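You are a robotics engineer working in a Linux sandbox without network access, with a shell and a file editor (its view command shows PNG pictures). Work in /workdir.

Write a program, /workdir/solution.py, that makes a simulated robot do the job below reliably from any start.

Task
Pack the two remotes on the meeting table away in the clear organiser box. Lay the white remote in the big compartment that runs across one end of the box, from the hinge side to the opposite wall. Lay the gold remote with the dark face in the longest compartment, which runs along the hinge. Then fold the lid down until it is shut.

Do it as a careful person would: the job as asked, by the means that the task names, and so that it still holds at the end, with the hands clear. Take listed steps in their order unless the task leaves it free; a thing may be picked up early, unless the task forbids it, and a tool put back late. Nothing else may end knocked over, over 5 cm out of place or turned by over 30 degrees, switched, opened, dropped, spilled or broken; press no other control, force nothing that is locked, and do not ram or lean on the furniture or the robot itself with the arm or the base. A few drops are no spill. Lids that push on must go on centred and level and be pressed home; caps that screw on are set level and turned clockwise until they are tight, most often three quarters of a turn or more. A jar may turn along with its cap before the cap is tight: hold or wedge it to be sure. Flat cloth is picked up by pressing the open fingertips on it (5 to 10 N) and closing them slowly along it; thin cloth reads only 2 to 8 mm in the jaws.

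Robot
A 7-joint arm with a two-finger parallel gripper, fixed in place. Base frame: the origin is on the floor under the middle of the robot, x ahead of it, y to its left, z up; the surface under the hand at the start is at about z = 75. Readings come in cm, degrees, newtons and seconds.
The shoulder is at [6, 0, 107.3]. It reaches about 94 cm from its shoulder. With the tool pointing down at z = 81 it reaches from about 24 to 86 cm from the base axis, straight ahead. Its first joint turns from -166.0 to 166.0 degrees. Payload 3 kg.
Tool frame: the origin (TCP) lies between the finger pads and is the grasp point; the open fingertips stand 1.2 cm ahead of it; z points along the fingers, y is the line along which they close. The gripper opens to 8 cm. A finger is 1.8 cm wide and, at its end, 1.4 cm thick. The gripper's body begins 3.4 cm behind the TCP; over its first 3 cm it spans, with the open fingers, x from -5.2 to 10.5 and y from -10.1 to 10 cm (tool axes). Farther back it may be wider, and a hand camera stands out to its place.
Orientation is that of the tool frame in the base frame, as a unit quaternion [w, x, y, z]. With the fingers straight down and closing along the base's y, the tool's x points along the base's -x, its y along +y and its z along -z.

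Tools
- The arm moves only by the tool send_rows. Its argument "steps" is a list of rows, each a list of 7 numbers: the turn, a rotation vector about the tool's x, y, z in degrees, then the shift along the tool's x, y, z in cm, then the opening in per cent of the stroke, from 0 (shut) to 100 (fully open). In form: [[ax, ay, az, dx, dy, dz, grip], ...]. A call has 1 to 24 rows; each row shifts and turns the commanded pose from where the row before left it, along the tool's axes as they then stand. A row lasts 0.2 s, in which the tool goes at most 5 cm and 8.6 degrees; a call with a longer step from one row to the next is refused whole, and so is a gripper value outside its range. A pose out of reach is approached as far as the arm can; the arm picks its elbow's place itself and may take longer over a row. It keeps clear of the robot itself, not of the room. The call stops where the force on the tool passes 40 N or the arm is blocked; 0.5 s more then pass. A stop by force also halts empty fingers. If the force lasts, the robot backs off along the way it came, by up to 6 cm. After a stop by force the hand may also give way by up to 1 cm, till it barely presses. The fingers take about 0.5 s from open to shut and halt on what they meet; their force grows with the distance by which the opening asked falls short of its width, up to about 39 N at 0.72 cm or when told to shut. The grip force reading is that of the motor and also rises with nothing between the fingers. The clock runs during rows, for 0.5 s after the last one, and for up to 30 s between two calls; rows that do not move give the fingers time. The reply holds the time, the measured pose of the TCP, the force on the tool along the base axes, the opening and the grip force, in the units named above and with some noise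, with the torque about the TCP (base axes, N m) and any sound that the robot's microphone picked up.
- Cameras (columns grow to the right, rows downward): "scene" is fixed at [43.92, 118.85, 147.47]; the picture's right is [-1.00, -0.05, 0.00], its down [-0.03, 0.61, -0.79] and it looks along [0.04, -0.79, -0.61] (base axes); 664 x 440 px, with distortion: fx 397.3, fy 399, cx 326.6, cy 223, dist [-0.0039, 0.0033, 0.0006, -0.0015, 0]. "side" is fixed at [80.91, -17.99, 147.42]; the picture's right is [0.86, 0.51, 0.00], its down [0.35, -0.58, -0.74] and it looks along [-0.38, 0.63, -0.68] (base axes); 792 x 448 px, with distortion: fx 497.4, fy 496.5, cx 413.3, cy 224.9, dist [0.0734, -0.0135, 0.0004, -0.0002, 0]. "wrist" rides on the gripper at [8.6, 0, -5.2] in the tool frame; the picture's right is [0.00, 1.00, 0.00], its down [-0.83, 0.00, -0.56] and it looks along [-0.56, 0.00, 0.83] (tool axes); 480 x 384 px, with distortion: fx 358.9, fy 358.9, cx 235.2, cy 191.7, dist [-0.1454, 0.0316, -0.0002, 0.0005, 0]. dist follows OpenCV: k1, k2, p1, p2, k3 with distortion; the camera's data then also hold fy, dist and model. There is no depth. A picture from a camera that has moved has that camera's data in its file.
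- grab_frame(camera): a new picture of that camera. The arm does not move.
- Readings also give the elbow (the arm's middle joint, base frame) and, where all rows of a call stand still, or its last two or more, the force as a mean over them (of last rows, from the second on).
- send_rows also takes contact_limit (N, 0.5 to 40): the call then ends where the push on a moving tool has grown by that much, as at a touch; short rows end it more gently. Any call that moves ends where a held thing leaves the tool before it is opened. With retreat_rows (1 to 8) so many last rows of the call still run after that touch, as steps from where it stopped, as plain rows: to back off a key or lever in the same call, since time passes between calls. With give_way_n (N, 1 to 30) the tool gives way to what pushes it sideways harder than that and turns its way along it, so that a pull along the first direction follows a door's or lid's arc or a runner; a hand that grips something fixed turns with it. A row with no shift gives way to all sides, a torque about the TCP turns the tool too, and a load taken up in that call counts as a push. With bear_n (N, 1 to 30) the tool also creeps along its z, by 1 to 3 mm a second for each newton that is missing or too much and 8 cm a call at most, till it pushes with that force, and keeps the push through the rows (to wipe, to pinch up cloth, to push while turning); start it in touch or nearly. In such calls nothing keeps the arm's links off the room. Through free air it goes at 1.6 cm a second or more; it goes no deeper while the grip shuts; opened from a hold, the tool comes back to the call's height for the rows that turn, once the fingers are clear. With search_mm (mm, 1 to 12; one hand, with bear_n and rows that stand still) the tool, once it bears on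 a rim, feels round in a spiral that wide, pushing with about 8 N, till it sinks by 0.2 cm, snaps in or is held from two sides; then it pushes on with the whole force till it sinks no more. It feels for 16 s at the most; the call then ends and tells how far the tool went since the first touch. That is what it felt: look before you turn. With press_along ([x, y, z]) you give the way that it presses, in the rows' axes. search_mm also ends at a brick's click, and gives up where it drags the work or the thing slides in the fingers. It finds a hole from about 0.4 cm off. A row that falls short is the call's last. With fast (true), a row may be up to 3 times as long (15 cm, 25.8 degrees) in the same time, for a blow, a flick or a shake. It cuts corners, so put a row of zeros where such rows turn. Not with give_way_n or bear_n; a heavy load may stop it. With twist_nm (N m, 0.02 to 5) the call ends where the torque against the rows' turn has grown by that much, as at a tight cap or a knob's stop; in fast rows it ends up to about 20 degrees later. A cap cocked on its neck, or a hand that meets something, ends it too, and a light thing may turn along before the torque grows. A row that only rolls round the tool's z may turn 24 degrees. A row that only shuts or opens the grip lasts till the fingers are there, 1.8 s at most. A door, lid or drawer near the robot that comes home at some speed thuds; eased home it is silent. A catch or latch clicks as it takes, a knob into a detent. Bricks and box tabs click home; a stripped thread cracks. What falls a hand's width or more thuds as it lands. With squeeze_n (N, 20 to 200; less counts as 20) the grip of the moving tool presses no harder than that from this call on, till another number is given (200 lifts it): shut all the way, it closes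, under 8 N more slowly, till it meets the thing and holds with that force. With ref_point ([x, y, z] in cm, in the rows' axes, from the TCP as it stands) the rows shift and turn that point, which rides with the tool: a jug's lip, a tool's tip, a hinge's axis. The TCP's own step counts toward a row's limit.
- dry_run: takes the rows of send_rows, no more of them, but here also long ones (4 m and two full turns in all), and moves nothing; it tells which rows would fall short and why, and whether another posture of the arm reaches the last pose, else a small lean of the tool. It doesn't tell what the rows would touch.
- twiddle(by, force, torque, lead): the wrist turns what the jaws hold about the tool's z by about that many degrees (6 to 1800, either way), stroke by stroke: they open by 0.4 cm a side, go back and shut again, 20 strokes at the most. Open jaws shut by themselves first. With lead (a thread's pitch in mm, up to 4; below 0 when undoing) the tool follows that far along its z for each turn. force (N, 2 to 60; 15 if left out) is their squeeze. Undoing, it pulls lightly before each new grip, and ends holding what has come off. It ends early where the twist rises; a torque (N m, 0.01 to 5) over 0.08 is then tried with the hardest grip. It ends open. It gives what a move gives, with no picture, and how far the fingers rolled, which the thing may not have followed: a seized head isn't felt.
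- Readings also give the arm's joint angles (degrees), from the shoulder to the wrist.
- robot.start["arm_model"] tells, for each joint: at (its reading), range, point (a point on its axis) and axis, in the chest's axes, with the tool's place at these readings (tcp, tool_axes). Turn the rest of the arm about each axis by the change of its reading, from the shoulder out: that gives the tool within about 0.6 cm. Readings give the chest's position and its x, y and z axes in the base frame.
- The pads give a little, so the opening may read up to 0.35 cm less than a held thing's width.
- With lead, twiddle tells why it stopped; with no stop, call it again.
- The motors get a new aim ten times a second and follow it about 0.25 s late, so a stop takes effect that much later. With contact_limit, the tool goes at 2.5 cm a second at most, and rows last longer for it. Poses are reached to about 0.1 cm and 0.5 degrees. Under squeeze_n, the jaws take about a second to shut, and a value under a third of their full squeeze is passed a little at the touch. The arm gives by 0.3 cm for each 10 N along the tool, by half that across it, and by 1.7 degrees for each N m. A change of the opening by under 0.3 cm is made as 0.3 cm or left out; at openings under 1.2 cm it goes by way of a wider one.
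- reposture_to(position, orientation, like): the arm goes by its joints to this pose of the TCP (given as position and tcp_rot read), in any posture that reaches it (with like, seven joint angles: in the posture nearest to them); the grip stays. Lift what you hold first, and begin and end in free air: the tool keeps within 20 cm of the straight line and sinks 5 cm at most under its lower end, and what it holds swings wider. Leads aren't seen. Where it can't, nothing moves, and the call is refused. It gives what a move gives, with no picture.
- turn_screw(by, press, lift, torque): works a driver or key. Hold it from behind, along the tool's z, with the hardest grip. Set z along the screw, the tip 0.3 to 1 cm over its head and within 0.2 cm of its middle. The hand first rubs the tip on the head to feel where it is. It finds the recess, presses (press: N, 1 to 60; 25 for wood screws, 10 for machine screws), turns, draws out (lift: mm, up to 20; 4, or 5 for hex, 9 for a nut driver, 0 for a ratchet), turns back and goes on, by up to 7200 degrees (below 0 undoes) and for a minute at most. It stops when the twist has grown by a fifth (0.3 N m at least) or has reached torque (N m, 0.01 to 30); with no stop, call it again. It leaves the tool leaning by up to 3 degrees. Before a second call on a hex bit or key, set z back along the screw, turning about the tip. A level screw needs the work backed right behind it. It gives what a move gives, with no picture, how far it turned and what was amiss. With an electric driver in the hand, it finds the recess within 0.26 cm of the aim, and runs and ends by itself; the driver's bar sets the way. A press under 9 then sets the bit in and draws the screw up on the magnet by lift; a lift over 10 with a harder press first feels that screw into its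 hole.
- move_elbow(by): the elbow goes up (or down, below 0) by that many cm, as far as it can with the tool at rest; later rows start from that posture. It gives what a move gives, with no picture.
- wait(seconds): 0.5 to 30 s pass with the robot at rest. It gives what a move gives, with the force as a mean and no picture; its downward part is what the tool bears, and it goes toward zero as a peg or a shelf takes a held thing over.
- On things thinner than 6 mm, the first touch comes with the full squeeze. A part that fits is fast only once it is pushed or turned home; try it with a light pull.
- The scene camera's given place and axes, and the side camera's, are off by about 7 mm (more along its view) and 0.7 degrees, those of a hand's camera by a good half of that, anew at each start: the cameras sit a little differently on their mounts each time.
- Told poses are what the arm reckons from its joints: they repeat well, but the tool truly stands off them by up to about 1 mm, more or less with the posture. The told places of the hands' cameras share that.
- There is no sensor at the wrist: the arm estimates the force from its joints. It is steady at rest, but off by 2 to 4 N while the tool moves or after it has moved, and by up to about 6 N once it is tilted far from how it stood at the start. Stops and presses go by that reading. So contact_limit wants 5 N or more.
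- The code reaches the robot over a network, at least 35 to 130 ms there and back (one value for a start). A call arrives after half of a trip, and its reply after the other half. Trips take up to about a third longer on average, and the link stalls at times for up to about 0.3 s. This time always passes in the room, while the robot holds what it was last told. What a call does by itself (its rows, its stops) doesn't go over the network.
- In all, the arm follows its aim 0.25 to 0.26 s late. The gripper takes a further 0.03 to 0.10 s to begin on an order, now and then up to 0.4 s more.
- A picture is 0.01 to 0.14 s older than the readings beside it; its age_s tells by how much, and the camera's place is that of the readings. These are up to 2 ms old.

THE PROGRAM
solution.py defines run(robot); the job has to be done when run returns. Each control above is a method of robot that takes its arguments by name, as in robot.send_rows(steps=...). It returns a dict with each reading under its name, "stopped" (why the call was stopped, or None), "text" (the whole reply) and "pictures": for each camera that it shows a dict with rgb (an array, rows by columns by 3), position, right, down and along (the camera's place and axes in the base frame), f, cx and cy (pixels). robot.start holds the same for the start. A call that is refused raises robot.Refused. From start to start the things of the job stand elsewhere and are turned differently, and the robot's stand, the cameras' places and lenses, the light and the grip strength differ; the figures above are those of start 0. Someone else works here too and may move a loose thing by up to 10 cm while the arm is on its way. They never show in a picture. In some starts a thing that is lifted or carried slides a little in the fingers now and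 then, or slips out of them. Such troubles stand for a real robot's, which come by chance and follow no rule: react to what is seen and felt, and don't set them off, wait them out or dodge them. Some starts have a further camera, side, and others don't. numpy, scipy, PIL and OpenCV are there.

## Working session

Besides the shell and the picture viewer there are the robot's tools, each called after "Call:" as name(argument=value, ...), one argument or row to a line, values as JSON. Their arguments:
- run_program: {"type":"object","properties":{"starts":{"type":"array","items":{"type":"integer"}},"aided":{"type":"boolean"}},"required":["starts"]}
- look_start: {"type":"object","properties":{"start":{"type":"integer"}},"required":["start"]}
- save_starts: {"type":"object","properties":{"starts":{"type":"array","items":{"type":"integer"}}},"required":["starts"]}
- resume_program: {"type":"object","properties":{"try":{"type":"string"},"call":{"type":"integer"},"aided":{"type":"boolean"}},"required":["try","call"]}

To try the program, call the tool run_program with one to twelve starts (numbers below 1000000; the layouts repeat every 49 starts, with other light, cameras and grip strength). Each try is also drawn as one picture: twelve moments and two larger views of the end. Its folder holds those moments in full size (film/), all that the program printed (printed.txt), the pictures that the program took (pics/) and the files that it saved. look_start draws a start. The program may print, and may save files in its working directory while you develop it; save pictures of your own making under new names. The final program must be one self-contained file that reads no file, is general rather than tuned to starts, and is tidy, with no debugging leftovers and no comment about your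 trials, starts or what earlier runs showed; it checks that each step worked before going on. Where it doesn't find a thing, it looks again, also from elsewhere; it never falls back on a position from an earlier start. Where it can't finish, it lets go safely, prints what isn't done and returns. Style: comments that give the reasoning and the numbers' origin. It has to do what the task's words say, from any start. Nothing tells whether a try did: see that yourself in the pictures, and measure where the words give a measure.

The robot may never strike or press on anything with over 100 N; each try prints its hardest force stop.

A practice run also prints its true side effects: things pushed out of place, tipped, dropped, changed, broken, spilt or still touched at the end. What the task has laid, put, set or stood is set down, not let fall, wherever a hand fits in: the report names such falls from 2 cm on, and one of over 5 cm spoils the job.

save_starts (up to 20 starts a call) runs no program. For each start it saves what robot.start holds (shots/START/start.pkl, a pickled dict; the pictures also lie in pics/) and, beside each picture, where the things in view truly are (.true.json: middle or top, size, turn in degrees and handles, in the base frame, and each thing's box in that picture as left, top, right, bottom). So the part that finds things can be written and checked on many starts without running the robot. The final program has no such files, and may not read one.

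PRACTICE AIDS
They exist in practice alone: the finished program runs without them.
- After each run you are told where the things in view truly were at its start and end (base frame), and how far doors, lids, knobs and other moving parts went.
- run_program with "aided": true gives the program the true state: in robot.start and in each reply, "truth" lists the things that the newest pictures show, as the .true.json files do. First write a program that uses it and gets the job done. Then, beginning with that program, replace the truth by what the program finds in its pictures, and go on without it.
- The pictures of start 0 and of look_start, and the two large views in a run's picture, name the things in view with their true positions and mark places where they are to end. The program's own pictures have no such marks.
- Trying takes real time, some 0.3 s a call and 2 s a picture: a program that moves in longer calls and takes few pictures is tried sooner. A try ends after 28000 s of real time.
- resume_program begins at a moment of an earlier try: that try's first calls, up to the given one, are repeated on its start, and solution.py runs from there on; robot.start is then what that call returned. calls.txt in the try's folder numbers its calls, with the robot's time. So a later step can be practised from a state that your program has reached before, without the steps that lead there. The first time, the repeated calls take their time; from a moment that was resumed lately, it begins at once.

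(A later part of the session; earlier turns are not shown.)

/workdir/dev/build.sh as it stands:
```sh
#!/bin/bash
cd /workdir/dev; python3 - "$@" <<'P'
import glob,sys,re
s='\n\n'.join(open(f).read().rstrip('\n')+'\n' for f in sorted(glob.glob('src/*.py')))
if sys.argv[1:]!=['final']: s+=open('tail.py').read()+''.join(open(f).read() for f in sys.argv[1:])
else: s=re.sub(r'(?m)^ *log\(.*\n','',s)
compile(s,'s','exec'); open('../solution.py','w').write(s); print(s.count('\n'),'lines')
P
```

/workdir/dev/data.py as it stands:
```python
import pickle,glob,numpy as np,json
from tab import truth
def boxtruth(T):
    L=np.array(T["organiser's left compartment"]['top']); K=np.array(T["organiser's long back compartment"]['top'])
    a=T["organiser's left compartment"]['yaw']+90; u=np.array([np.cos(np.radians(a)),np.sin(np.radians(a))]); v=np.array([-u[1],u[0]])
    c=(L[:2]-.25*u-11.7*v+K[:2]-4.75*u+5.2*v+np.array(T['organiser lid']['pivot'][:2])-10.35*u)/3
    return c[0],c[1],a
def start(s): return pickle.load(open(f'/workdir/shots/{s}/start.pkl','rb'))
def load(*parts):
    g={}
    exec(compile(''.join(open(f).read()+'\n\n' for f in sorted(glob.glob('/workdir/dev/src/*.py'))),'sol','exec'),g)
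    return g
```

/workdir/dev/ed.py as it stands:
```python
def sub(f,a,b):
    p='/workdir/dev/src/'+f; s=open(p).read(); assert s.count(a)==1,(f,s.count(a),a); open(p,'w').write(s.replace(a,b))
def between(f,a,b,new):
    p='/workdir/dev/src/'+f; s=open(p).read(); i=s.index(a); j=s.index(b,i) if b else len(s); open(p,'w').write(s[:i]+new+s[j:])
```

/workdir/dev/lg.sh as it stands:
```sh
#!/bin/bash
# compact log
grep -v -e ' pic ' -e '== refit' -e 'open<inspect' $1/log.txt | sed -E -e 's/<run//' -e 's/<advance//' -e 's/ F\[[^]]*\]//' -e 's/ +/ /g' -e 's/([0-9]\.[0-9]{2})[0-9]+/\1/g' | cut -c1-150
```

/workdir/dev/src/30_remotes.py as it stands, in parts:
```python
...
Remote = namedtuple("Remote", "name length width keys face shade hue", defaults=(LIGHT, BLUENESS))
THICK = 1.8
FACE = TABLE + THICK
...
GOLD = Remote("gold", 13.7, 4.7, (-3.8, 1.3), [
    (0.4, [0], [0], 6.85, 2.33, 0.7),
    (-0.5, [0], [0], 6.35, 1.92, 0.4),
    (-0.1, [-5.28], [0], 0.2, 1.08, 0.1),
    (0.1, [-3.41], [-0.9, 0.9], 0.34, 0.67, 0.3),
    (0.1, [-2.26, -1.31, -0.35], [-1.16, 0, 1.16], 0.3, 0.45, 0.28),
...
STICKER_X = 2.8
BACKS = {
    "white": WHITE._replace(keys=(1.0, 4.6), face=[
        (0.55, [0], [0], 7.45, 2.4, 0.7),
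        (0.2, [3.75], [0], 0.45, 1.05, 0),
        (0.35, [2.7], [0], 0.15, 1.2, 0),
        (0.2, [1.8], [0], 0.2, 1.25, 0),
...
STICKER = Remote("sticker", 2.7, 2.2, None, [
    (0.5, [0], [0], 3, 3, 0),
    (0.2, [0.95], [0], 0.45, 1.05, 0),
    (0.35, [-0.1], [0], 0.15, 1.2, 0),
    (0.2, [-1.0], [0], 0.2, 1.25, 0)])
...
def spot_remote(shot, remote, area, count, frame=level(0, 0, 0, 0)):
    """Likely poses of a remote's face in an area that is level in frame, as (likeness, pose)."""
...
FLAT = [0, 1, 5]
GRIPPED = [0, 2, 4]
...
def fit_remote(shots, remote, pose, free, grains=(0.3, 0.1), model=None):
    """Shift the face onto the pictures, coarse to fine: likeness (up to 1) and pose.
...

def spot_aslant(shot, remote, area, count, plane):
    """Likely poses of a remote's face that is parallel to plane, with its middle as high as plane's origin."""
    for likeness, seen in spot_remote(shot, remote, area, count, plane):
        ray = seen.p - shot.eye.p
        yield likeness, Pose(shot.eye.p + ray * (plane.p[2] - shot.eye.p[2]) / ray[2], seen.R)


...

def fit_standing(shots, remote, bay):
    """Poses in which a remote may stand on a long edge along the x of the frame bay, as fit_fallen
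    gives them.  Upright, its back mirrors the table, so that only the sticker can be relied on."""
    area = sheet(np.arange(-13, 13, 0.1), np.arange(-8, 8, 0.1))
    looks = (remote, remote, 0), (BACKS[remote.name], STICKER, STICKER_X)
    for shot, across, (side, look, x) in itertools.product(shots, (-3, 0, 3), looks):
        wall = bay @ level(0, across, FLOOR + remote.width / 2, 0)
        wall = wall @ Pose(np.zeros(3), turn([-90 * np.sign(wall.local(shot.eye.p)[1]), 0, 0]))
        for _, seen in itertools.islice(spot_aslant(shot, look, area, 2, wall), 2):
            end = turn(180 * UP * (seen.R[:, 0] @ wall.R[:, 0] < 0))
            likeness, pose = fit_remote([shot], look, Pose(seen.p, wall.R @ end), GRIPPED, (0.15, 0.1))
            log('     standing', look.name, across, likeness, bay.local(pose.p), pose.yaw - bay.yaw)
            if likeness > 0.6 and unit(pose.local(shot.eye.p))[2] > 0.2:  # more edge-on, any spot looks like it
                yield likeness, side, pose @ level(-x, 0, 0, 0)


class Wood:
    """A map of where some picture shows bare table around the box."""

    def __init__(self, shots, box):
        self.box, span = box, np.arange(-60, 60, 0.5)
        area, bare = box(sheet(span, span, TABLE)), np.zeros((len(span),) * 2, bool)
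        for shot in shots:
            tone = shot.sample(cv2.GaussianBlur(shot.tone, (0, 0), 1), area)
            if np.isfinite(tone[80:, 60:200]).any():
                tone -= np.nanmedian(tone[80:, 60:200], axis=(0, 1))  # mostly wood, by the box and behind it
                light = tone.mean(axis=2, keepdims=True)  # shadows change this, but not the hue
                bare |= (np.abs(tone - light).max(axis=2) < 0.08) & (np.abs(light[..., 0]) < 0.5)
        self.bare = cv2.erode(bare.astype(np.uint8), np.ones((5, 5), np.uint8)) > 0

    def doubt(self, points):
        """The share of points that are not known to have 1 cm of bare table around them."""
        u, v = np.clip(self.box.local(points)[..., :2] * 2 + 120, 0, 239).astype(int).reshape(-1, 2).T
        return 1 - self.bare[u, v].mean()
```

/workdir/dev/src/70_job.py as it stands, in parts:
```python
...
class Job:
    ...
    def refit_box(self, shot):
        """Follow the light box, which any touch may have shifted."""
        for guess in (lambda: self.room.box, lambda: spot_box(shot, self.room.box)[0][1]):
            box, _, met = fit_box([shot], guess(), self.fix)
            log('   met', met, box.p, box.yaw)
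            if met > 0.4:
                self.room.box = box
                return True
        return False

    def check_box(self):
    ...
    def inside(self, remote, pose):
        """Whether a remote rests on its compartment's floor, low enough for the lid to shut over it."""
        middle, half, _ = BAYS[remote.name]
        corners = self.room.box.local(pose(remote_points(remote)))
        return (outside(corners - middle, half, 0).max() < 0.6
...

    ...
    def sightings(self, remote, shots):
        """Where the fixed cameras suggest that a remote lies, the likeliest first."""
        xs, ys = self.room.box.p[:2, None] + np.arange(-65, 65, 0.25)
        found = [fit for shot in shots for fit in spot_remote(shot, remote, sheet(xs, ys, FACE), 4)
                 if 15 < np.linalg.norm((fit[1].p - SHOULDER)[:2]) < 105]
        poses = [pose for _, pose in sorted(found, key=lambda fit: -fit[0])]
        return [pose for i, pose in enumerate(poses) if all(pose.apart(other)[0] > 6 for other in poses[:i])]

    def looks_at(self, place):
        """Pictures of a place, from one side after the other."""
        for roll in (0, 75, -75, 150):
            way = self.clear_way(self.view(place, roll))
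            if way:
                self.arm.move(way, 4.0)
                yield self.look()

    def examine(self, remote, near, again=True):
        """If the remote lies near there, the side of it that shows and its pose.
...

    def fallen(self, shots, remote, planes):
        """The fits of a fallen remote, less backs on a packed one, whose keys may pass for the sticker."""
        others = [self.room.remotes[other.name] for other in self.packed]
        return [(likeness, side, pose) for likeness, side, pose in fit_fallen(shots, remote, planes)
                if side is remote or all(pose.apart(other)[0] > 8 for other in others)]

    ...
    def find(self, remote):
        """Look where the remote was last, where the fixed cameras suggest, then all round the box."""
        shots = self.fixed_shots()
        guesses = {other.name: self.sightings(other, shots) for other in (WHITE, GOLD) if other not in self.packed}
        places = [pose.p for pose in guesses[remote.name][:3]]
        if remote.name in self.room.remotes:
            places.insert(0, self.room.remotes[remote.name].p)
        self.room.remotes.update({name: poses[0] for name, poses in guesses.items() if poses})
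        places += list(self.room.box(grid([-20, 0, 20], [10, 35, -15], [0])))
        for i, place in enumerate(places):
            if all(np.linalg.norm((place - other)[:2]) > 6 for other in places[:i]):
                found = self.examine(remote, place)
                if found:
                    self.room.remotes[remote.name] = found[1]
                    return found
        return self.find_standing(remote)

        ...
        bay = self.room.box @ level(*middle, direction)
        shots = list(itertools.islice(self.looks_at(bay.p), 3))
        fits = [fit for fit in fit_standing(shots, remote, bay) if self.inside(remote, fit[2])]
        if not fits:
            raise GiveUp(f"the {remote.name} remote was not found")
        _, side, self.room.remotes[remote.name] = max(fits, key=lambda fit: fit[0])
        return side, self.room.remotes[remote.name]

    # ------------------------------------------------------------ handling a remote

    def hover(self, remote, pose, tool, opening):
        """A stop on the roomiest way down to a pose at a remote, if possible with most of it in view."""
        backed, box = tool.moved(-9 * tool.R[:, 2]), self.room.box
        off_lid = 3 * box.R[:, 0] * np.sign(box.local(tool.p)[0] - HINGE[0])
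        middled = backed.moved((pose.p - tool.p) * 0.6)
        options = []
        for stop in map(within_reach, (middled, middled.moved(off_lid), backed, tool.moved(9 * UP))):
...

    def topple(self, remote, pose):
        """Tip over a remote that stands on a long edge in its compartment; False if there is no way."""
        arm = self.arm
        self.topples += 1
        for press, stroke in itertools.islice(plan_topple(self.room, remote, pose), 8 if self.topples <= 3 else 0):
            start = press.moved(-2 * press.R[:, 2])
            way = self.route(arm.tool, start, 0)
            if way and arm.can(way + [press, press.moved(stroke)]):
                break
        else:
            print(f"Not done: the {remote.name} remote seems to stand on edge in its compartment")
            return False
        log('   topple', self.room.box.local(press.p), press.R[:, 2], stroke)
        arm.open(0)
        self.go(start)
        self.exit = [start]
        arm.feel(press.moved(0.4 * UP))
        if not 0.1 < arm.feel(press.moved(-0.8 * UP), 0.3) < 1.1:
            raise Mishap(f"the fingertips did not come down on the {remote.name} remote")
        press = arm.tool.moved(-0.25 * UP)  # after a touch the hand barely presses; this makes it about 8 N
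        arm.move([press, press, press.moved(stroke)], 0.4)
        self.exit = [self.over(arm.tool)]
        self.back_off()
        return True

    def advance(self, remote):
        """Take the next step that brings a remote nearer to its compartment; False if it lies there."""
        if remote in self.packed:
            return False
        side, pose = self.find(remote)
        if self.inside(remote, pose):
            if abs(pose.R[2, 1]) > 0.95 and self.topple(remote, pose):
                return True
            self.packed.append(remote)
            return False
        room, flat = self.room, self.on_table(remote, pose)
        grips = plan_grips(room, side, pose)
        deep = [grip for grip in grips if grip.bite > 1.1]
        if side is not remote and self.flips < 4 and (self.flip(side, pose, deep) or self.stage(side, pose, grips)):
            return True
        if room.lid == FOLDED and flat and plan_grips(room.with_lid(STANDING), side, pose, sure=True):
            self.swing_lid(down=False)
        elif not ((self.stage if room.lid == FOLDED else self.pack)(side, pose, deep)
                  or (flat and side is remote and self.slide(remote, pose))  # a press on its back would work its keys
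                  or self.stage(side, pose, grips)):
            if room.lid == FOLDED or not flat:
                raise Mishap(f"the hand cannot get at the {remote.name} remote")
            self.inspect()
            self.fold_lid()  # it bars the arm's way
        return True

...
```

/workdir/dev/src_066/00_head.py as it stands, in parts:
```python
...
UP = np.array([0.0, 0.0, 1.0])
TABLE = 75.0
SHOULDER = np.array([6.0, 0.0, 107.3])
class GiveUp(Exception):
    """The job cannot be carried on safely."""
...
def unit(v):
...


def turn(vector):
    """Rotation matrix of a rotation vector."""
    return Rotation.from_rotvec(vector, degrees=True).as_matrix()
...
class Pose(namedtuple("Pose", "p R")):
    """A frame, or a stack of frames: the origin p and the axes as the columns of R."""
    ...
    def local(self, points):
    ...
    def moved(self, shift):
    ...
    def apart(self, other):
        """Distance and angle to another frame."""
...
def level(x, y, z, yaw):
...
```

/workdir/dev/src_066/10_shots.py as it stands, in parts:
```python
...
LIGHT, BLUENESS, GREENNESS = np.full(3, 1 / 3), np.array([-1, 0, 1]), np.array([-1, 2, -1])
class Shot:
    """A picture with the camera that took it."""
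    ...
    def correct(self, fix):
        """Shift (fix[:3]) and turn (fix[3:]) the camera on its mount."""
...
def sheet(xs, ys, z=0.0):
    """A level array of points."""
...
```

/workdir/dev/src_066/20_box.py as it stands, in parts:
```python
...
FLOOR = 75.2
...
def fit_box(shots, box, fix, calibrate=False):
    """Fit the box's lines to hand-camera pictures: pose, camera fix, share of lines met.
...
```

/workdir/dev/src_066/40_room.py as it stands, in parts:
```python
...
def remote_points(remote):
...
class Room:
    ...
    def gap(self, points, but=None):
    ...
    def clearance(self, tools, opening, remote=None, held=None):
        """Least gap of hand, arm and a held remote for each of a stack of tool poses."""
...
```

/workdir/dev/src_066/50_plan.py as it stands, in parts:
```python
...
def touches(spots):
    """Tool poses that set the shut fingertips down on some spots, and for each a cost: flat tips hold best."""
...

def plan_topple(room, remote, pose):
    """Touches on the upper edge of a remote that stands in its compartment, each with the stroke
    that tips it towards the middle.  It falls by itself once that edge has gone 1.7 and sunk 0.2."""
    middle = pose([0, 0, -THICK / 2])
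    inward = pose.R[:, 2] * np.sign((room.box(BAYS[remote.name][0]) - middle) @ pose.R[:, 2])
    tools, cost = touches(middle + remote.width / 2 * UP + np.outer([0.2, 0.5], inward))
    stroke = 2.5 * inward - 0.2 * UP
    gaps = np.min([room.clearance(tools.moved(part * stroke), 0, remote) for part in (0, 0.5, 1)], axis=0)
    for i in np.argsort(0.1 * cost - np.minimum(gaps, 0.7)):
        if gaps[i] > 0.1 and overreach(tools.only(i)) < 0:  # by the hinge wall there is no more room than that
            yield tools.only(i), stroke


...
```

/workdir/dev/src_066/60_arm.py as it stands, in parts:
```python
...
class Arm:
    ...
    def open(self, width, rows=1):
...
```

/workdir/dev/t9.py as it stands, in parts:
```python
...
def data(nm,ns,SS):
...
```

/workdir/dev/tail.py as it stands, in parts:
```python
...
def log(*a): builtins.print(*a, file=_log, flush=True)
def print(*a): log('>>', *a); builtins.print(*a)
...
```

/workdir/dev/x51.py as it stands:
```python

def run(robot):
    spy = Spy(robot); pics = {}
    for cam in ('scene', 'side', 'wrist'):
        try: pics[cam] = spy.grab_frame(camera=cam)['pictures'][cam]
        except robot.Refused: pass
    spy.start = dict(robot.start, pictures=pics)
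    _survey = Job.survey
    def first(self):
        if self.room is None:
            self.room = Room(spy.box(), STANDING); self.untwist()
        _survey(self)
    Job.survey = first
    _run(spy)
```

View /workdir/dev/m1.png

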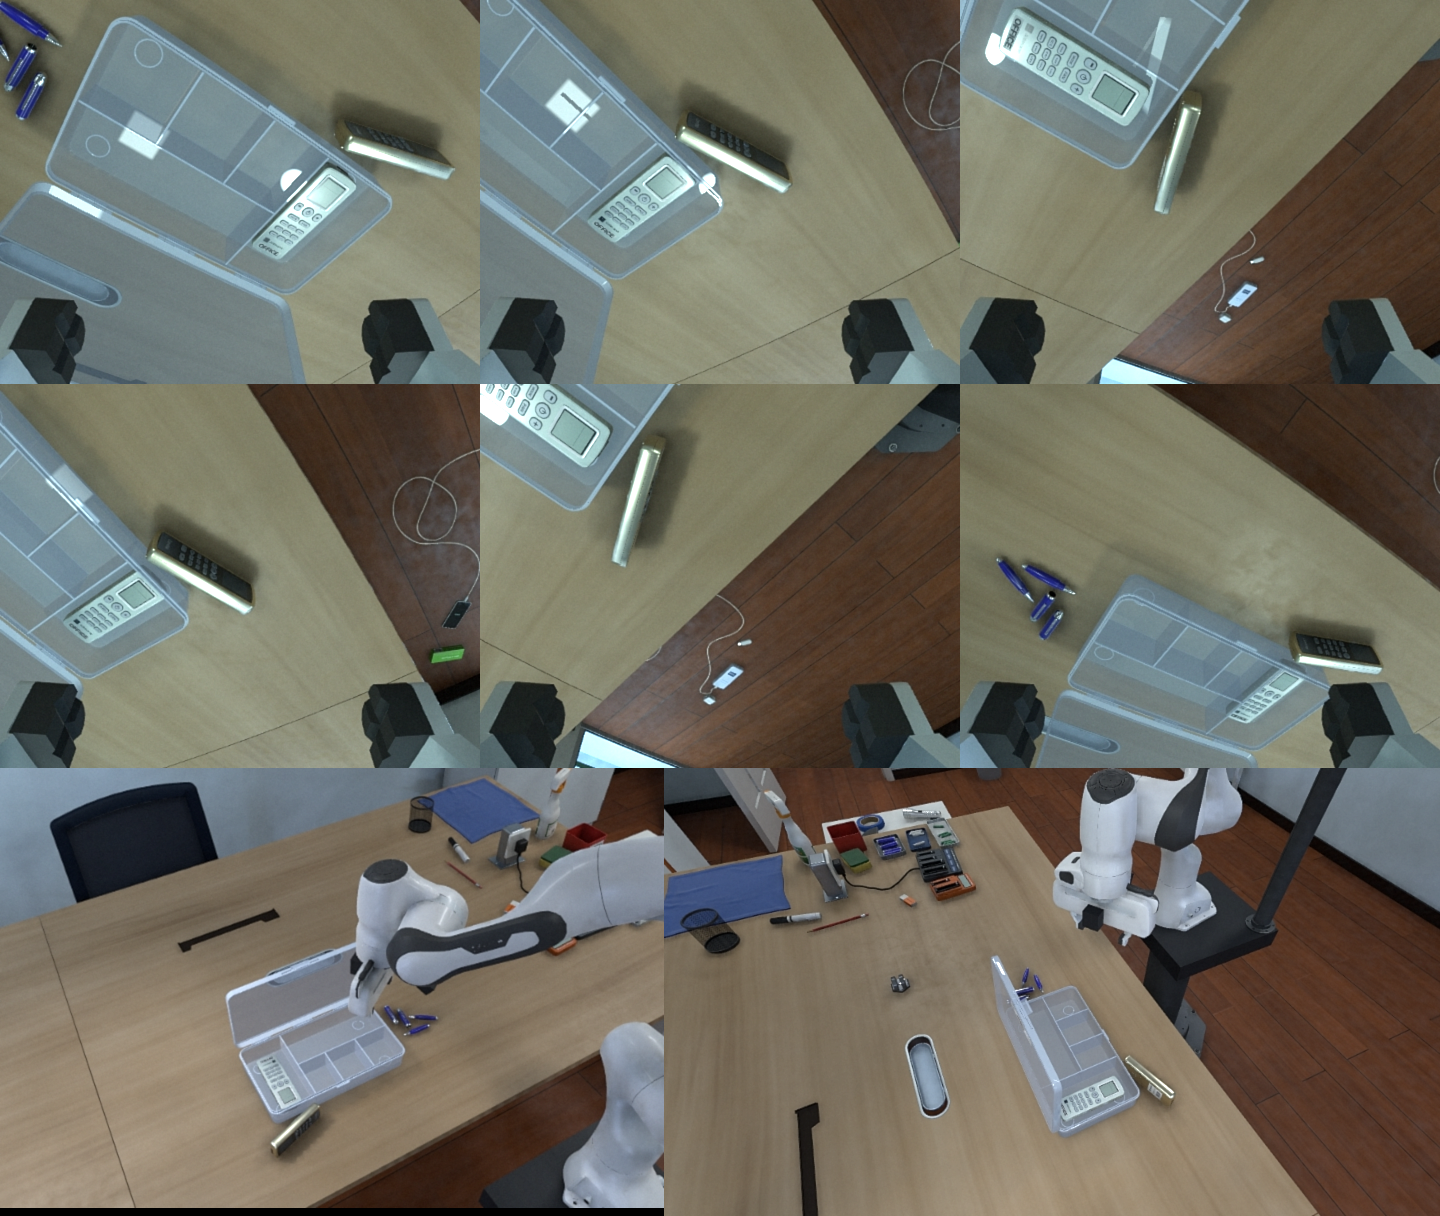

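```bash
cd /workdir/dev && export OMP_NUM_THREADS=1 OPENBLAS_NUM_THREADS=1 && cat > t73.py <<'E'
import data,json,numpy as np,cv2,sys,time,glob
g=data.load(); g['log']=print; globals().update(g)
np.set_printoptions(precision=2,suppress=True,linewidth=200)
def rd(f):
    d=json.load(open(f+'.json')); d['rgb']=cv2.imread(f+'.png')[...,::-1]; return Shot(d)
R='../runs/069_start213/pics/'; box=level(58.45,36.0,0,0)
fs=sorted(glob.glob(R+'*_wrist.png')); print([f[-13:-10] for f in fs[:6]])
box,fix,met=fit_box([rd(f[:-4]) for f in fs[1:4]],box,np.zeros(6),True); print(met,box.p)
remote=GOLD
EDGE=Remote('edge',remote.length,THICK,None,[(0.6,[0],[0],remote.length/2,THICK/2-0.1,0.4)],hue=LIGHT)
near=np.array([43.57,51.65,0])
xs, ys = near[:2, None] + np.arange(-20, 20, 0.2)
S={f:rd(R+f+'_wrist').correct(fix) for f in ('195','200','203','229','232','251')}
for f,s in S.items():
    t=time.time()
    print(f,[(round(float(l),2),box.local(p.p)[:2].round(1).tolist(),round(p.yaw)) for l,p in spot_remote(s,EDGE,sheet(xs,ys,TABLE+remote.width-0.3),4)[::2]],time.time()-t)
line=box@level(-13.2,13.6,0,-68)
for f,s in S.items():
    print(f,[(round(l,2),sd is GOLD,line.local(p.p),p.R[:,2]) for l,sd,p in fit_standing([s],GOLD,line)])
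E
python3 t73.py | grep -v 'standing.* -\?3 '
```

```text
['000', '006', '008', '012', '017', '023']
0.9756944444444445 [58.43 36.06  0.  ]
195 [(0.89, [-13.1, 13.8], -71), (0.85, [-13.3, 14.3], -71), (0.75, [-12.5, 12.0], 109), (0.53, [-11.2, 8.5], 111)] 1.6610124111175537
200 [(0.86, [-13.2, 14.0], 109), (0.83, [-13.3, 14.5], -71), (0.8, [-12.7, 12.7], 109), (0.6, [-11.4, 9.0], 110)] 1.596031904220581
203 [(0.76, [-24.7, 7.1], -90), (0.69, [-13.2, 13.9], 108), (0.6, [-12.8, 12.7], 108), (0.59, [-13.7, 15.5], -71)] 1.6072607040405273
229 [(0.85, [-13.3, 14.0], 109), (0.85, [-13.3, 14.2], -71), (0.79, [-12.7, 12.5], 109), (0.77, [-12.5, 11.9], -71)] 1.453542947769165
232 [(0.77, [-25.5, 9.1], -90), (0.76, [-13.3, 13.9], -72), (0.67, [-13.7, 15.2], -71), (0.66, [-13.9, 15.7], 109)] 1.5493571758270264
251 [(0.91, [-13.3, 13.9], -71), (0.91, [-13.3, 14.0], 109), (0.8, [-12.6, 11.9], 109), (0.78, [-28.4, 4.1], -90)] 1.4820828437805176
     standing gold 0 0.5756599 [-0.27 -0.82 77.55] 176.8880307163835
     standing gold 0 0.37463623 [ 0.18 -0.85 77.55] -2.6379966263988877
     standing sticker 0 0.14104956 [ 4.33  3.52 77.55] 2.390778674382915
     standing sticker 0 0.5186741 [ 5.39 -1.39 77.55] 179.68715400440942
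195 []
     standing gold 0 0.6689373 [-0.27 -0.8  77.55] 176.88883323148363
     standing gold 0 0.11197829 [ 6.52  0.96 77.55] 178.4052982847715
     standing sticker 0 0.50556546 [ 4.97 -1.37 77.55] 179.08004340224687
     standing sticker 0 0.61769044 [ 4.85 -1.39 77.55] -4.575970443612533
200 [(np.float32(0.67), True, array([-0.27, -0.8 , 77.55]), array([-0.94, -0.33,  0.  ])), (np.float32(0.62), False, array([ 2.06, -1.17, 77.55]), array([-0.95, -0.3 ,  0.  ]))]
     standing gold 0 0.11243874 [11.54  0.84 77.55] 7.13195380252801
     standing gold 0 0.07344556 [11.17  0.45 77.55] 182.732402707777
     standing sticker 0 0.34095514 [ 8.02  0.52 77.55] 186.8973128350822
     standing sticker 0 0.3495813 [ 7.99  0.55 77.55] 191.0347548738148
203 []
     standing gold 0 0.6544465 [-0.29 -0.91 77.55] 176.7357805054353
     standing gold 0 0.029443026 [ 6.4   1.38 77.55] 179.51906748781147
     standing sticker 0 0.5377526 [ 4.97 -1.61 77.55] 179.98869358088916
     standing sticker 0 0.5670811 [ 0.63 -1.37 77.55] 177.38005754137419
229 [(np.float32(0.65), True, array([-0.29, -0.91, 77.55]), array([-0.95, -0.33,  0.  ]))]
     standing gold 0 0.034213006 [-5.35 -0.09 77.55] 0.0009671744790296088
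     standing gold 0 0.0057421923 [-5.26 -0.07 77.55] 180.13321584091054
     standing sticker 0 0.6594877 [10.4  -0.04 77.55] 177.6414000541339
     standing sticker 0 0.6015519 [ 9.98  0.14 77.55] 179.3379006153383
232 []
     standing gold 0 0.6923728 [-0.11 -1.1  77.55] 176.55457346684284
     standing gold 0 0.35680276 [ 0.2  -1.08 77.55] -2.094810905459539
     standing sticker 0 0.49546736 [ 5.45 -2.05 77.55] 178.5678738116285
     standing sticker 0 0.544706 [ 5.36 -2.05 77.55] -3.4889995870877755
251 [(np.float32(0.69), True, array([-0.11, -1.1 , 77.55]), array([-0.95, -0.32,  0.  ])), (np.float32(0.69), True, array([-0.11, -1.1 , 77.55]), array([-0.95, -0.32,  0.  ]))]
```

```bash
cd /workdir/dev && export OMP_NUM_THREADS=1 OPENBLAS_NUM_THREADS=1 && cat > t74.py <<'E'
import data,json,numpy as np,cv2,sys,time,glob
g=data.load(); g['log']=print; globals().update(g)
np.set_printoptions(precision=2,suppress=True,linewidth=200)
def rd(f):
    d=json.load(open(f+'.json')); d['rgb']=cv2.imread(f+'.png')[...,::-1]; return Shot(d)
def edges(shots,remote,near):
    edge=Remote('edge',remote.length,THICK,None,[(0.6,[0],[0],remote.length/2,THICK/2-0.1,0.4)],hue=LIGHT)
    xs, ys = near[:2, None] + np.arange(-20, 20, 0.2)
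    area=sheet(xs,ys,TABLE+remote.width-0.3)
    fits=[fit_remote(shots,edge,pose,FLAT) for shot in shots for _,pose in spot_remote(shot,edge,area,4)[::2]]
    fits.sort(key=lambda f:-f[0])
    return [f for i,f in enumerate(fits) if all(f[1].apart(o[1])[0]>3 for o in fits[:i])]
for R,box,fs,near in (('../runs/069_start213/pics/',level(58.45,36.0,0,0),('200','203','229'),np.array([43.57,51.65,0])),
    ('../runs/061_start222/pics/',level(53.48,31.0,0,0),('166','171','174'),np.array([58,26,0.]))):
    box,fix,met=fit_box([rd(R+f+'_wrist') for f in ('006','008','012')],box,np.zeros(6),True)
    S=[rd(R+f+'_wrist').correct(fix) for f in fs]
    print([(round(float(l),2),p.p[:2].round(1).tolist(),round(p.yaw)) for l,p in edges(S,GOLD,near)])
cv2.imwrite('m1.png',np.hstack([cv2.imread(R+f+'_wrist.png') for f in fs]))
E
python3 t74.py
```

```text
[(0.78, [45.1, 49.9], 109), (0.42, [33.7, 43.1], -90)]
[(0.66, [62.1, 30.5], 90), (0.49, [65.7, 20.4], 91), (0.44, [65.4, 39.3], 92), (0.25, [64.7, 26.0], -91)]
```

View /workdir/dev/m1.png

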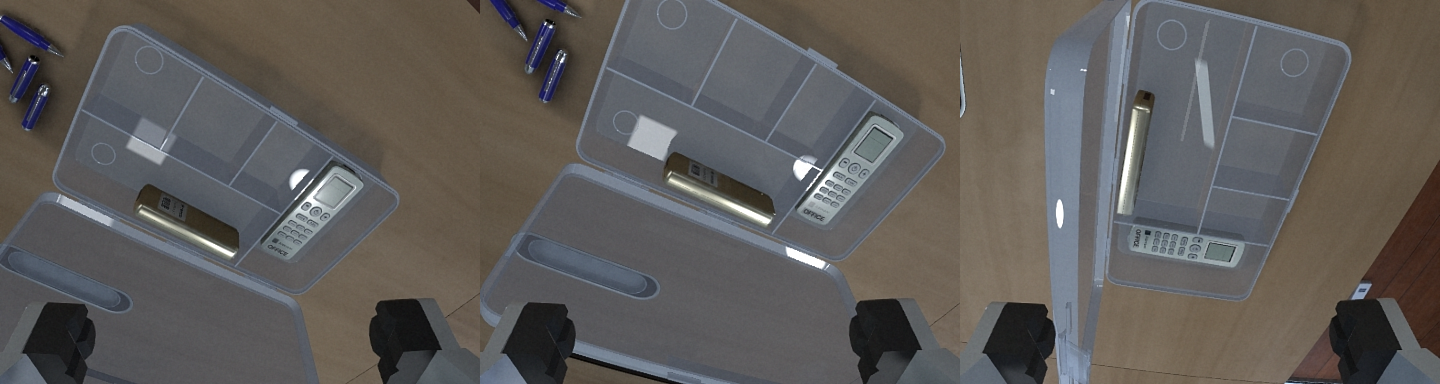

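```bash
cd /workdir/dev && export OMP_NUM_THREADS=1 OPENBLAS_NUM_THREADS=1 && cat ed.py && cp -r src src_069 && python3 - <<'E'
from ed import *
import re
p='src/30_remotes.py'; s=open(p).read()
a=s.index('def fit_standing('); b=s.index('class Wood')
s=s[:a]+'''def fit_standing(shots, remote, near):
    """Poses in which a remote may stand on a long edge near a place, as fit_fallen gives them.

    Its upper edge shows as a bright bar, with its face or its sticker under it.  The rest
    of its back is no help: upright, it mirrors the table.
    """
    edge = Remote("edge", remote.length, THICK, None, [(0.6, [0], [0], remote.length / 2, 0.8, 0.4)], hue=LIGHT)
    area = sheet(*near[:2, None] + np.arange(-20, 20, 0.2), TABLE + remote.width - 0.3)
    bars = [fit_remote(shots, edge, pose, FLAT) for shot in shots for _, pose in spot_remote(shot, edge, area, 4)[::2]]
    looks = (remote, remote, 0), (BACKS[remote.name], STICKER, STICKER_X)
    log('   bars', sorted([(round(l, 2), *p.p[:2].round(1).tolist()) for l, p in bars])[::-1][:6])
    for bar in [bar for likeness, bar in bars if likeness > 0.5]:
        for shot, end, (side, look, x) in itertools.product(shots, (0, 180), looks):
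            middle = level(*bar.p[:2], FLOOR + remote.width / 2, bar.yaw + end)
            upright = Pose(np.zeros(3), turn([-90 * np.sign(middle.local(shot.eye.p)[1]), 0, 0]))
            guess = middle @ upright @ level(x, 0, THICK / 2, 0)
            if unit(guess.local(shot.eye.p))[2] > 0.2:  # more edge-on, any spot looks like it
                likeness, pose = fit_remote([shot], look, guess, GRIPPED, (0.3, 0.15, 0.1))
                log('     standing', look.name, likeness, guess.local(pose.p), pose.apart(guess)[1]) if likeness > 0.5 else 0
                if likeness > 0.6 and np.all(np.less(pose.apart(guess), (1, 6))):
                    yield likeness, side, pose @ level(-x, 0, 0, 0)


'''+s[b:]
open(p,'w').write(s)
E
cat > t74.py <<'E'
import data,json,numpy as np,cv2,sys,time,glob
g=data.load(); g['log']=print; globals().update(g)
np.set_printoptions(precision=2,suppress=True,linewidth=200)
def rd(f):
    d=json.load(open(f+'.json')); d['rgb']=cv2.imread(f+'.png')[...,::-1]; return Shot(d)
for R,box,fs,near in (('../runs/069_start213/pics/',level(58.45,36.0,0,0),('200','203','229'),np.array([43.57,51.65,0])),
    ('../runs/061_start222/pics/',level(53.48,31.0,0,0),('166','171','174'),np.array([58,26,0.]))):
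    box,fix,met=fit_box([rd(R+f+'_wrist') for f in ('006','008','012')],box,np.zeros(6),True)
    S=[rd(R+f+'_wrist').correct(fix) for f in fs]; t=time.time()
    F=list(fit_standing(S,GOLD,near)); l,sd,p=max(F,key=lambda f:f[0]); print(len(F),l,sd is GOLD,p([0,0,-.9]),p.R[:,2],time.time()-t)
E
python3 t74.py | uniq | cut -c1-150 | awk 'NR<14 || /bars|^[0-9]/ || (NR%5==0)'
```

```text
def sub(f,a,b):
    p='/workdir/dev/src/'+f; s=open(p).read(); assert s.count(a)==1,(f,s.count(a),a); open(p,'w').write(s.replace(a,b))
def between(f,a,b,new):
    p='/workdir/dev/src/'+f; s=open(p).read(); i=s.index(a); j=s.index(b,i) if b else len(s); open(p,'w').write(s[:i]+new+s[j:])
   bars [(np.float32(0.78), 45.2, 49.9), (np.float32(0.78), 45.1, 50.0), (np.float32(0.78), 45.1, 50.0), (np.float32(0.78), 45.1, 50.0), (np.float32(0
     standing gold 0.66893655 [-0.13  0.    0.01] 0.38884230697942723
     standing sticker 0.54921126 [ 0.74 -0.    0.55] 16.3953911056888
     standing gold 0.65446866 [-0.12  0.    0.12] 0.22510973379078777
     standing sticker 0.552554 [ 0.62 -0.    0.58] 16.876002483890503
     standing gold 0.66903985 [-0.02  0.    0.03] 0.43027983303787176
     standing gold 0.65444434 [-0.    0.    0.15] 0.2702531942876045
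     standing gold 0.6688852 [-0.1   0.    0.01] 0.38726481290394826
     standing sticker 0.55089533 [ 0.71 -0.    0.56] 16.565683426591608
     standing gold 0.6545216 [-0.09  0.    0.12] 0.22944357255502723
     standing sticker 0.5686621 [0.31 0.   0.29] 1.2679276799952377
     standing sticker 0.51370645 [-0.55  0.    0.54] 24.62641412469343
     standing gold 0.66886896 [-0.13  0.    0.01] 0.39428405055326643
     standing gold 0.6545303 [-0.11  0.    0.12] 0.23417232371802704
     standing gold 0.6689439 [-0.04  0.    0.03] 0.43959038449679544
     standing sticker 0.5551064 [ 0.62 -0.    0.58] 17.11894109016036
     standing gold 0.65441644 [-0.01  0.    0.12] 0.22896219522580388
18 0.66903985 True [45.17 49.84 77.55] [-0.94 -0.33  0.  ] 19.963041305541992
   bars [(np.float32(0.66), 62.1, 30.5), (np.float32(0.66), 62.1, 30.5), (np.float32(0.66), 62.1, 30.5), (np.float32(0.57), 62.1, 31.8), (np.float32(0
     standing sticker 0.796558 [ 0.04 -0.    0.18] 0.3019110875822406
     standing sticker 0.8018961 [ 0.15 -0.    0.16] 0.14329004889590635
6 0.80234647 False [61.91 30.35 77.55] [-1.    0.01  0.  ] 12.579133987426758
```

```bash
cd /workdir/dev && export OMP_NUM_THREADS=1 OPENBLAS_NUM_THREADS=1 && python3 - <<'E'
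from ed import *
sub('30_remotes.py','''    log('   bars', sorted([(round(l, 2), *p.p[:2].round(1).tolist()) for l, p in bars])[::-1][:6])
    for bar in [bar for likeness, bar in bars if likeness > 0.5]:
''','''    log('   bars', max(l for l, p in bars))
    for bar in distinct(bars, 2)[:3]:
''')
sub('30_remotes.py','''def spot_aslant(''','''def distinct(fits, apart):
    """The poses of fits, the likeliest first, less those that lie near a likelier one."""
    poses = [pose for _, pose in sorted(fits, key=lambda fit: -fit[0])]
    return [pose for i, pose in enumerate(poses) if all(pose.apart(other)[0] > apart for other in poses[:i])]


def spot_aslant(''')
between('70_job.py','        found = [fit for shot in shots for fit in spot_remote(shot, remote, sheet(xs, ys, FACE), 4)','    def looks_at','''        return distinct([fit for shot in shots for fit in spot_remote(shot, remote, sheet(xs, ys, FACE), 4)
                         if 15 < np.linalg.norm((fit[1].p - SHOULDER)[:2]) < 105], 6)

''')
between('70_job.py','''                found = self.examine(remote, place)
''','    # ------------------------------------------------------------ handling a remote','''                found = self.examine(remote, place) or (i == 0 and self.examine_standing(remote, place))
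                if found:
                    self.room.remotes[remote.name] = found[1]
                    return found
        raise GiveUp(f"the {remote.name} remote was not found")

''')
sub('70_job.py','''    def fallen(self, shots''','''    def examine_standing(self, remote, near):
        """The same for a remote that has come to stand on a long edge; one of three views shows a side of it."""
        fits = list(fit_standing(list(itertools.islice(self.looks_at(near), 3)), remote, near))
        return max(fits, key=lambda fit: fit[0])[1:] if fits else None

    def fallen(self, shots''')
between('50_plan.py','def plan_topple(','    gaps = np.min([room.clearance(tools.moved(part * stroke)','''def plan_topple(room, remote, pose, backwards):
    """Touches on the upper edge of a standing remote, each with the stroke that tips it over:
    backwards, to lie face up, unless there is more space on its other side.  It falls by
    itself once that edge has gone 1.7 and sunk 0.2."""
    def space(way):
        body = pose(remote_points(remote) * [0.85, 1, 1])  # its ends may slide along a wall
        gaps = room.gap(body + np.arange(0.5, 4.1, 0.25)[:, None, None] * way, remote).min(axis=1)
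        return np.logical_and.accumulate(gaps > 0.2).sum()

    way = max(backwards, -backwards, key=space)
    tools, cost = touches(pose([0, 0, -THICK / 2]) + remote.width / 2 * UP + np.outer([0.2, 0.5], way))
    stroke = 2.5 * way - 0.2 * UP
''')
between('70_job.py','    def topple(self, remote, pose):','            start = press.moved(-2','''    def topple(self, remote, side, pose):
        """Tip over a remote that stands on a long edge; False if there is no way."""
        arm = self.arm
        self.topples += 1
        plans = plan_topple(self.room, remote, pose, pose.R[:, 2] * (-1 if side is remote else 1))
        for press, stroke in itertools.islice(plans, 8 if self.topples <= 4 else 0):
''')
sub('70_job.py','''            print(f"Not done: the {remote.name} remote seems to stand on edge in its compartment")
            return False
''','''            return False
''')
sub('70_job.py','''        if self.inside(remote, pose):
            if abs(pose.R[2, 1]) > 0.95 and self.topple(remote, pose):
                return True
            self.packed''','''        if abs(pose.R[2, 1]) > 0.95:
            if self.topple(remote, side, pose):
                return True
            print(f"Not done: the {remote.name} remote could not be laid flat")
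            if not self.inside(remote, pose):
                raise GiveUp(f"the {remote.name} remote cannot be gripped as it stands")
        if self.inside(remote, pose):
            self.packed''')
E
python3 t74.py | uniq | cut -c1-150; grep -n -B2 -A22 'def topple' src/70_job.py; ./build.sh x51.py; grep -n -E '^ *16[5-8]' ../runs/069_start213/calls.txt | cut -c1-200; tail -12 ../runs/061_start222/calls.txt | cut -c1-100; ls -d ../runs/06*222*
```

```text
   bars 0.77582234
     standing gold 0.6688852 [-0.1   0.    0.01] 0.38726481290394826
     standing sticker 0.55089533 [ 0.71 -0.    0.56] 16.565683426591608
     standing gold 0.6545216 [-0.09  0.    0.12] 0.22944357255502723
     standing sticker 0.5686621 [0.31 0.   0.29] 1.2679276799952377
     standing sticker 0.51370645 [-0.55  0.    0.54] 24.62641412469343
2 0.6688852 True [45.17 49.84 77.55] [-0.94 -0.33  0.  ] 9.485249519348145
   bars 0.6576967
     standing sticker 0.7963135 [ 0.03 -0.    0.18] 0.5502831255429472
     standing sticker 0.8018961 [ 0.15 -0.    0.16] 0.14329004889590635
2 0.8018961 False [61.9  30.34 77.55] [-1.  0.  0.] 10.716382026672363
450-        return True
451-
452:    def topple(self, remote, side, pose):
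453-        """Tip over a remote that stands on a long edge; False if there is no way."""
454-        arm = self.arm
455-        self.topples += 1
456-        plans = plan_topple(self.room, remote, pose, pose.R[:, 2] * (-1 if side is remote else 1))
457-        for press, stroke in itertools.islice(plans, 8 if self.topples <= 4 else 0):
458-            start = press.moved(-2 * press.R[:, 2])
459-            way = self.route(arm.tool, start, 0)
460-            if way and arm.can(way + [press, press.moved(stroke)]):
461-                break
462-        else:
463-            return False
464-        log('   topple', self.room.box.local(press.p), press.R[:, 2], stroke)
465-        arm.open(0)
466-        self.go(start)
467-        self.exit = [start]
468-        arm.feel(press.moved(0.4 * UP))
469-        if not 0.1 < arm.feel(press.moved(-0.8 * UP), 0.3) < 1.1:
470-            raise Mishap(f"the fingertips did not come down on the {remote.name} remote")
471-        press = arm.tool.moved(-0.25 * UP)  # after a touch the hand barely presses; this makes it about 8 N
472-        arm.move([press, press, press.moved(stroke)], 0.4)
473-        self.exit = [self.over(arm.tool)]
474-        self.back_off()
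1866 lines
165:165 290.4 s send_rows
166:166 291.3 s send_rows
167:167 291.6 s dry_run
168:168 294.8 s send_rows
222 729.8 s dry_run
223 733.2 s send_rows
224 733.2 s grab_frame
225 734.9 s dry_run
226 738.4 s send_rows
227 738.4 s grab_frame
228 763.2 s dry_run
229 767.4 s send_rows
230 767.4 s grab_frame
231 768.9 s dry_run
232 772.2 s send_rows
233 772.3 s grab_frame
../runs/061_start222
../runs/063_start222
../runs/064_start222
../runs/065_start222
```

```bash
cd /workdir/dev && cat x52.py; cat > x55.py <<'E'

_inspect = Job.inspect
HINT = ('gold', level(43.57, 51.65, 87, 0))
def inspect(self):
    if not self.room.remotes: self.room.remotes[HINT[0]] = HINT[1]
    _inspect(self)
Job.inspect = inspect
E
./build.sh x51.py x55.py
```

```text
_find = Job.find
def find(self, remote):
    if remote is GOLD and not hasattr(self, 'hinted'):
        self.hinted = 1; self.room.remotes['gold'] = self.room.box @ level(4, -4, 82, 90)
    return _find(self, remote)
Job.find = find
1873 lines
```

Call:
resume_program(
  try="runs/069_start213",
  call=168,
  aided=true,
)

```text
start 213: the program ran to its end; ended at 832 s after 159 calls; force stops 0; side effects: none; picture: runs/070_start213/film.png
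truly, at the start (base frame, cm): white office remote middle [69.2, 58.8, 75.9], turned 76.0 degrees; organiser's left compartment top [58.7, 47.7, 75.2], turned -90.0 degrees; gold remote middle [36.2, 18.4, 75.9], turned 4.0 degrees; organiser's long back compartment top [63.2, 30.8, 75.2], turned -90.0 degrees; organiser lid middle [69.1, 36.0, 90.4], turned to 86.0 degrees (shut 0.0, open 191.0); organiser latch middle [67.0, 36.0, 101.0], turned to 26.0 degrees (shut 0.0, open 80.0); pen barrel middle [56.1, 10.9, 75.6], turned 176.0 degrees
truly, at the end (base frame, cm): white office remote middle [58.7, 47.5, 76.1], turned 90.0 degrees; organiser's left compartment top [58.7, 47.7, 75.2], turned -90.0 degrees; gold remote middle [42.9, 48.8, 77.3], turned -165.0 degrees; organiser's long back compartment top [63.2, 30.8, 75.2], turned -90.0 degrees; organiser lid middle [69.1, 36.0, 90.4], turned to 86.0 degrees (shut 0.0, open 191.0); organiser latch middle [67.0, 36.0, 101.0], turned to 26.0 degrees (shut 0.0, open 80.0); pen cap middle [63.1, 13.8, 75.8], turned -96.0 degrees; pen cap middle [61.1, 11.5, 75.8], turned 81.0 degrees; cable port cover middle [90.0, 25.0, 74.4], turned -90.0 degrees; pen barrel middle [58.7, 7.1, 75.6], turned 146.0 degrees; pen barrel middle [56.1, 10.9, 75.6], turned 176.0 degrees; organiser box middle [58.5, 36.0, 77.7], turned -90.0 degrees
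truly, parts that move: organiser lid turns from 0 (shut) to 191 (open) degrees: 86 at the start, 86 to 86 on the way, 86 at the end; organiser latch turns from 0 (shut) to 80 (open) degrees: 26 at the start, 26 to 26 on the way, 26 at the end; minus key slides from 0 (shut) to 1 (open) mm: -0 at the start, -0 to -0 on the way, -0 at the end; power key slides from 0 (shut) to 1 (open) mm: -0 at the start, -0 to -0 on the way, -0 at the end; mode key slides from 0 (shut) to 1 (open) mm: -0 at the start, -0 to -0 on the way, -0 at the end; plus key slides from 0 (shut) to 1 (open) mm: -0 at the start, -0 to -0 on the way, -0 at the end; fan key slides from 0 (shut) to 1 (open) mm: -0 at the start, -0 to -0 on the way, -0 at the end; battery cover slides from 0 (shut) to 54 (open) mm: 0 at the start, 0 to 0 on the way, 0 at the end
Mishap: the gold remote is no longer where it was
Giving up: the gold remote was not found
Not done: the gold remote is not in its compartment; the lid is not shut
```

```bash
cd /workdir/dev && ./lg.sh ../runs/070_start213 | grep -v dry | sed -n '/in place white/,$p' | cut -c1-170 | head -70; ls ../runs/070_start213/pics | grep png | head -32 | tr '\n' ' '
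```

```text
 in place white 0.89 [ 0.27 11.64 77. ]
 in place gold 0.42 [ -1.61 -15.16 77. ]
#24 t333.6 looks_at<examine<find n5 p[38.88, 45.19, 107.05] w7.98 q[30, 2, 25, 116, -1, 62, 1] 
 examine gold 0.43 [-0.83 16.25 76.8 ]
#27 t338.5 looks_at<examine<find n14 p[48.66, 45.46, 107.01] w7.98 q[23, 14, 26, 101, -7, 66, -78] 
#30 t372.3 looks_at<examine_standing<find n14 p[38.8, 45.19, 107.06] w7.98 q[29, 2, 25, 116, -1, 62, 1] 
#33 t376.0 looks_at<examine_standing<find n14 p[48.67, 45.47, 107.06] w7.98 q[23, 15, 26, 101, -7, 66, -78] 
#36 t381.4 looks_at<examine_standing<find n22 p[38.79, 52.62, 107.04] w7.98 q[40, 13, 20, 103, -5, 65, 51] 
#37 t383.3 looks_at<examine_standing<find n6 p[36.17, 54.53, 106.97] w7.98 q[44, 14, 18, 101, -4, 66, 85] 
 bars 0.74
 standing gold 0.65 [-0.03 -0. -0.03] 0.43
 standing sticker 0.51 [ 0.29 -0. 0.32] 3.52
 standing gold 0.62 [-0.26 -0. -0.03] 0.13
 standing sticker 0.54 [ 0.18 -0. 0.23] 5.72
 standing sticker 0.58 [0.26 0. 0.2 ] 3.11
 standing sticker 0.59 [0.41 0. 0.26] 3.11
 topple [-13.35 13.82 81.1 ] [ 0. 0. -1.] [-2.36 -0.83 -0.2 ]
#40 t398.7 open<topple n1 p[36.16, 54.52, 106.97] w0.0 q[44, 14, 18, 101, -4, 66, 85] 
#42 t403.9 go<topple n22 p[41.21, 51.79, 93.15] w0.0 q[30, 25, 28, 109, -15, 50, -39] 
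#43 t407.8 go<topple n16 p[45.01, 49.85, 83.0] w0.0 q[17, 42, 37, 107, -35, 44, -121] 
#44 t409.2 feel<topple n4 p[45.07, 49.81, 81.56] w0.0 q[18, 43, 36, 106, -36, 43, -120] 
#45 t411.0 feel<topple n5 p[45.07, 49.82, 80.93] w0.0 q[18, 44, 36, 106, -37, 42, -120] stopped in row 5: the force on the tool changed by as much as 
 lid 86.0 box [58.4 36. ] 0 | [ 0.3 11.5 76.1] -180 0 | [-13.2 13.7 77.3] 51 90
#46 t413.6 topple n9 p[42.77, 49.05, 80.93] w0.0 q[18, 41, 36, 111, -38, 40, -118] 
 lid 86.0 box [58.4 36. ] 0 | [ 0.3 11.5 76.1] -180 0 | [-15.4 12.9 77.3] -71 91
#47 t415.2 back_off<topple n5 p[42.2, 48.96, 86.97] w0.0 q[14, 34, 41, 113, -32, 45, -121] 
 lid 86.0 box [58.4 36. ] 0 | [ 0.3 11.5 76.1] -180 0 | [-15.5 12.8 77.3] -75 90
#49 t417.6 reposture<untwist<inspect<inspect n8 p[42.11, 48.93, 114.96] w0.0 q[5, 13, 55, 96, -11, 76, -134] 
#50 t420.5 reposture_to reposture<reposture<untwist<inspect<inspect n0 p[32.76, 36.14, 114.97] w0.0 q[53, -20, 0, 128, 0, 72, -45] 
#52 t423.4 go<inspect<inspect n10 p[47.64, 29.15, 107.02] w0.0 q[38, -6, -3, 126, 0, 61, 0] 
 met 0.78 [58.45 36.03 0. ] 0.25
 label 0.14 [ 1.04 -0. 0.19]
 lid seen 86.0
 in place white 0.90 [ 0.27 11.66 77. ]
 in place gold 0.41 [ -1.63 -15.17 77. ]
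#58 t435.7 looks_at<examine<find n5 p[39.35, 43.26, 106.99] w8.01 q[46, 0, 6, 119, 0, 61, 0] 
 examine gold 0.37 [-0.83 16.24 76.8 ]
#61 t440.6 looks_at<examine<find n14 p[49.28, 43.26, 107.03] w8.01 q[39, 11, 7, 104, -1, 64, -81] 
 examine free gold 0.55 (array([-4.14, 9.82, 83.45]), array([0.09, 0.22, 0.97])) BACK
 stage False 0.0 1.0 [-20.8 -1.15 76.4 ] [ 0. -0. -1.] 28.36
#65 t472.6 open<approach<take<stage n1 p[49.28, 43.26, 106.99] w6.71 q[39, 11, 7, 105, -1, 64, -81] 
#67 t475.2 go<approach<take<stage n9 p[52.83, 47.74, 92.3] w6.71 q[40, 38, 10, 84, -11, 72, -130] 
 close look 0.02 0.17 1.11
>> Mishap: the gold remote is no longer where it was
#70 t480.6 go<inspect<inspect n22 p[47.72, 30.01, 106.26] w6.71 q[39, -5, -3, 126, -1, 60, -5] 
#71 t481.5 go<inspect<inspect n1 p[47.58, 29.13, 107.05] w6.71 q[38, -7, -3, 126, -1, 60, 1] 
 met 0.78 [58.45 36.06 0. ] 0.25
 label 0.14 [ 1.04 -0. 0.21]
 lid seen 86.0
 in place white 0.89 [ 0.26 11.65 77. ]
 in place gold 0.41 [ -1.62 -15.16 77. ]
#77 t492.2 looks_at<examine<find n3 p[48.44, 40.31, 106.98] w8.01 q[42, 6, 2, 110, 0, 63, 0] 
 examine gold 0.38 [-6.12 3.23 76.8 ]
#80 t497.4 looks_at<examine<find n14 p[58.18, 38.81, 107.04] w8.01 q[36, 18, 1, 94, 0, 68, -82] 
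#83 t531.2 looks_at<examine_standing<find n14 p[48.38, 40.39, 107.03] w8.01 q[45, 6, -1, 111, 0, 63, 1] 
#86 t535.0 looks_at<examine_standing<find n14 p[58.1, 38.81, 106.93] w8.01 q[37, 18, 0, 94, 0, 68, -83] 
#89 t540.3 looks_at<examine_standing<find n22 p[49.74, 47.64, 107.0] w8.01 q[53, 17, -7, 96, 2, 67, 46] 
#90 t542.1 looks_at<examine_standing<find n6 p[47.45, 50.02, 106.95] w8.01 q[58, 18, -8, 94, 3, 68, 80] 
 bars 0.74
 standing sticker 0.59 [-0.24 -0. 0.01] 2.06
#93 t555.8 looks_at<examine<find n22 p[12.93, 21.52, 106.79] w8.01 q[80, -66, -6, 168, -6, 78, 13] 
#94 t556.9 looks_at<examine<find n2 p[9.74, 18.95, 107.08] w8.01 q[85, -75, -5, 171, -5, 85, 5] 
 examine gold 0.45 [-61.5 -16.69 76.8 ]
#97 t561.9 looks_at<examine<find n16 p[18.19, 21.65, 107.11] w8.01 q[101, -70, -33, 163, -31, 85, -62] 
#100 t583.1 looks_at<examine<find n16 p[1.28, 18.74, 106.88] w8.01 q[102, -76, 2, 171, 2, 84, -2] 
 examine gold 0.33 [-77.21 -18.73 76.8 ]
#103 t588.3 looks_at<examine<find n16 p[7.84, 25.0, 107.08] w8.01 q[116, -65, -26, 164, -24, 79, -70] 
#106 t608.6 looks_at<examine<find n21 p[13.18, 17.4, 107.11] w8.01 q[76, -77, -7, 171, -6, 86, 8] 
 examine gold 0.51 [-60.53 -16.79 76.8 ]
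#109 t613.8 looks_at<examine<find n17 p[19.97, 13.59, 107.0] w8.01 q[89, -88, -32, 168, -32, 98, -60] 
200_scene.png 201_side.png 202_wrist.png 207_scene.png 208_side.png 210_wrist.png 212_wrist.png 216_wrist.png 220_wrist.png 221_scene.png 222_side.png 225_wrist.png 228_wrist.png 232_wrist.png 235_wrist.png 239_wrist.png 257_wrist.png 258_scene.png 259_side.png 262_wrist.png 265_wrist.png 272_wrist.png 277_wrist.png 278_scene.png 279_side.png 282_wrist.png 285_wrist.png 289_wrist.png 292_wrist.png 296_wrist.png 301_wrist.png 304_wrist.png 
```

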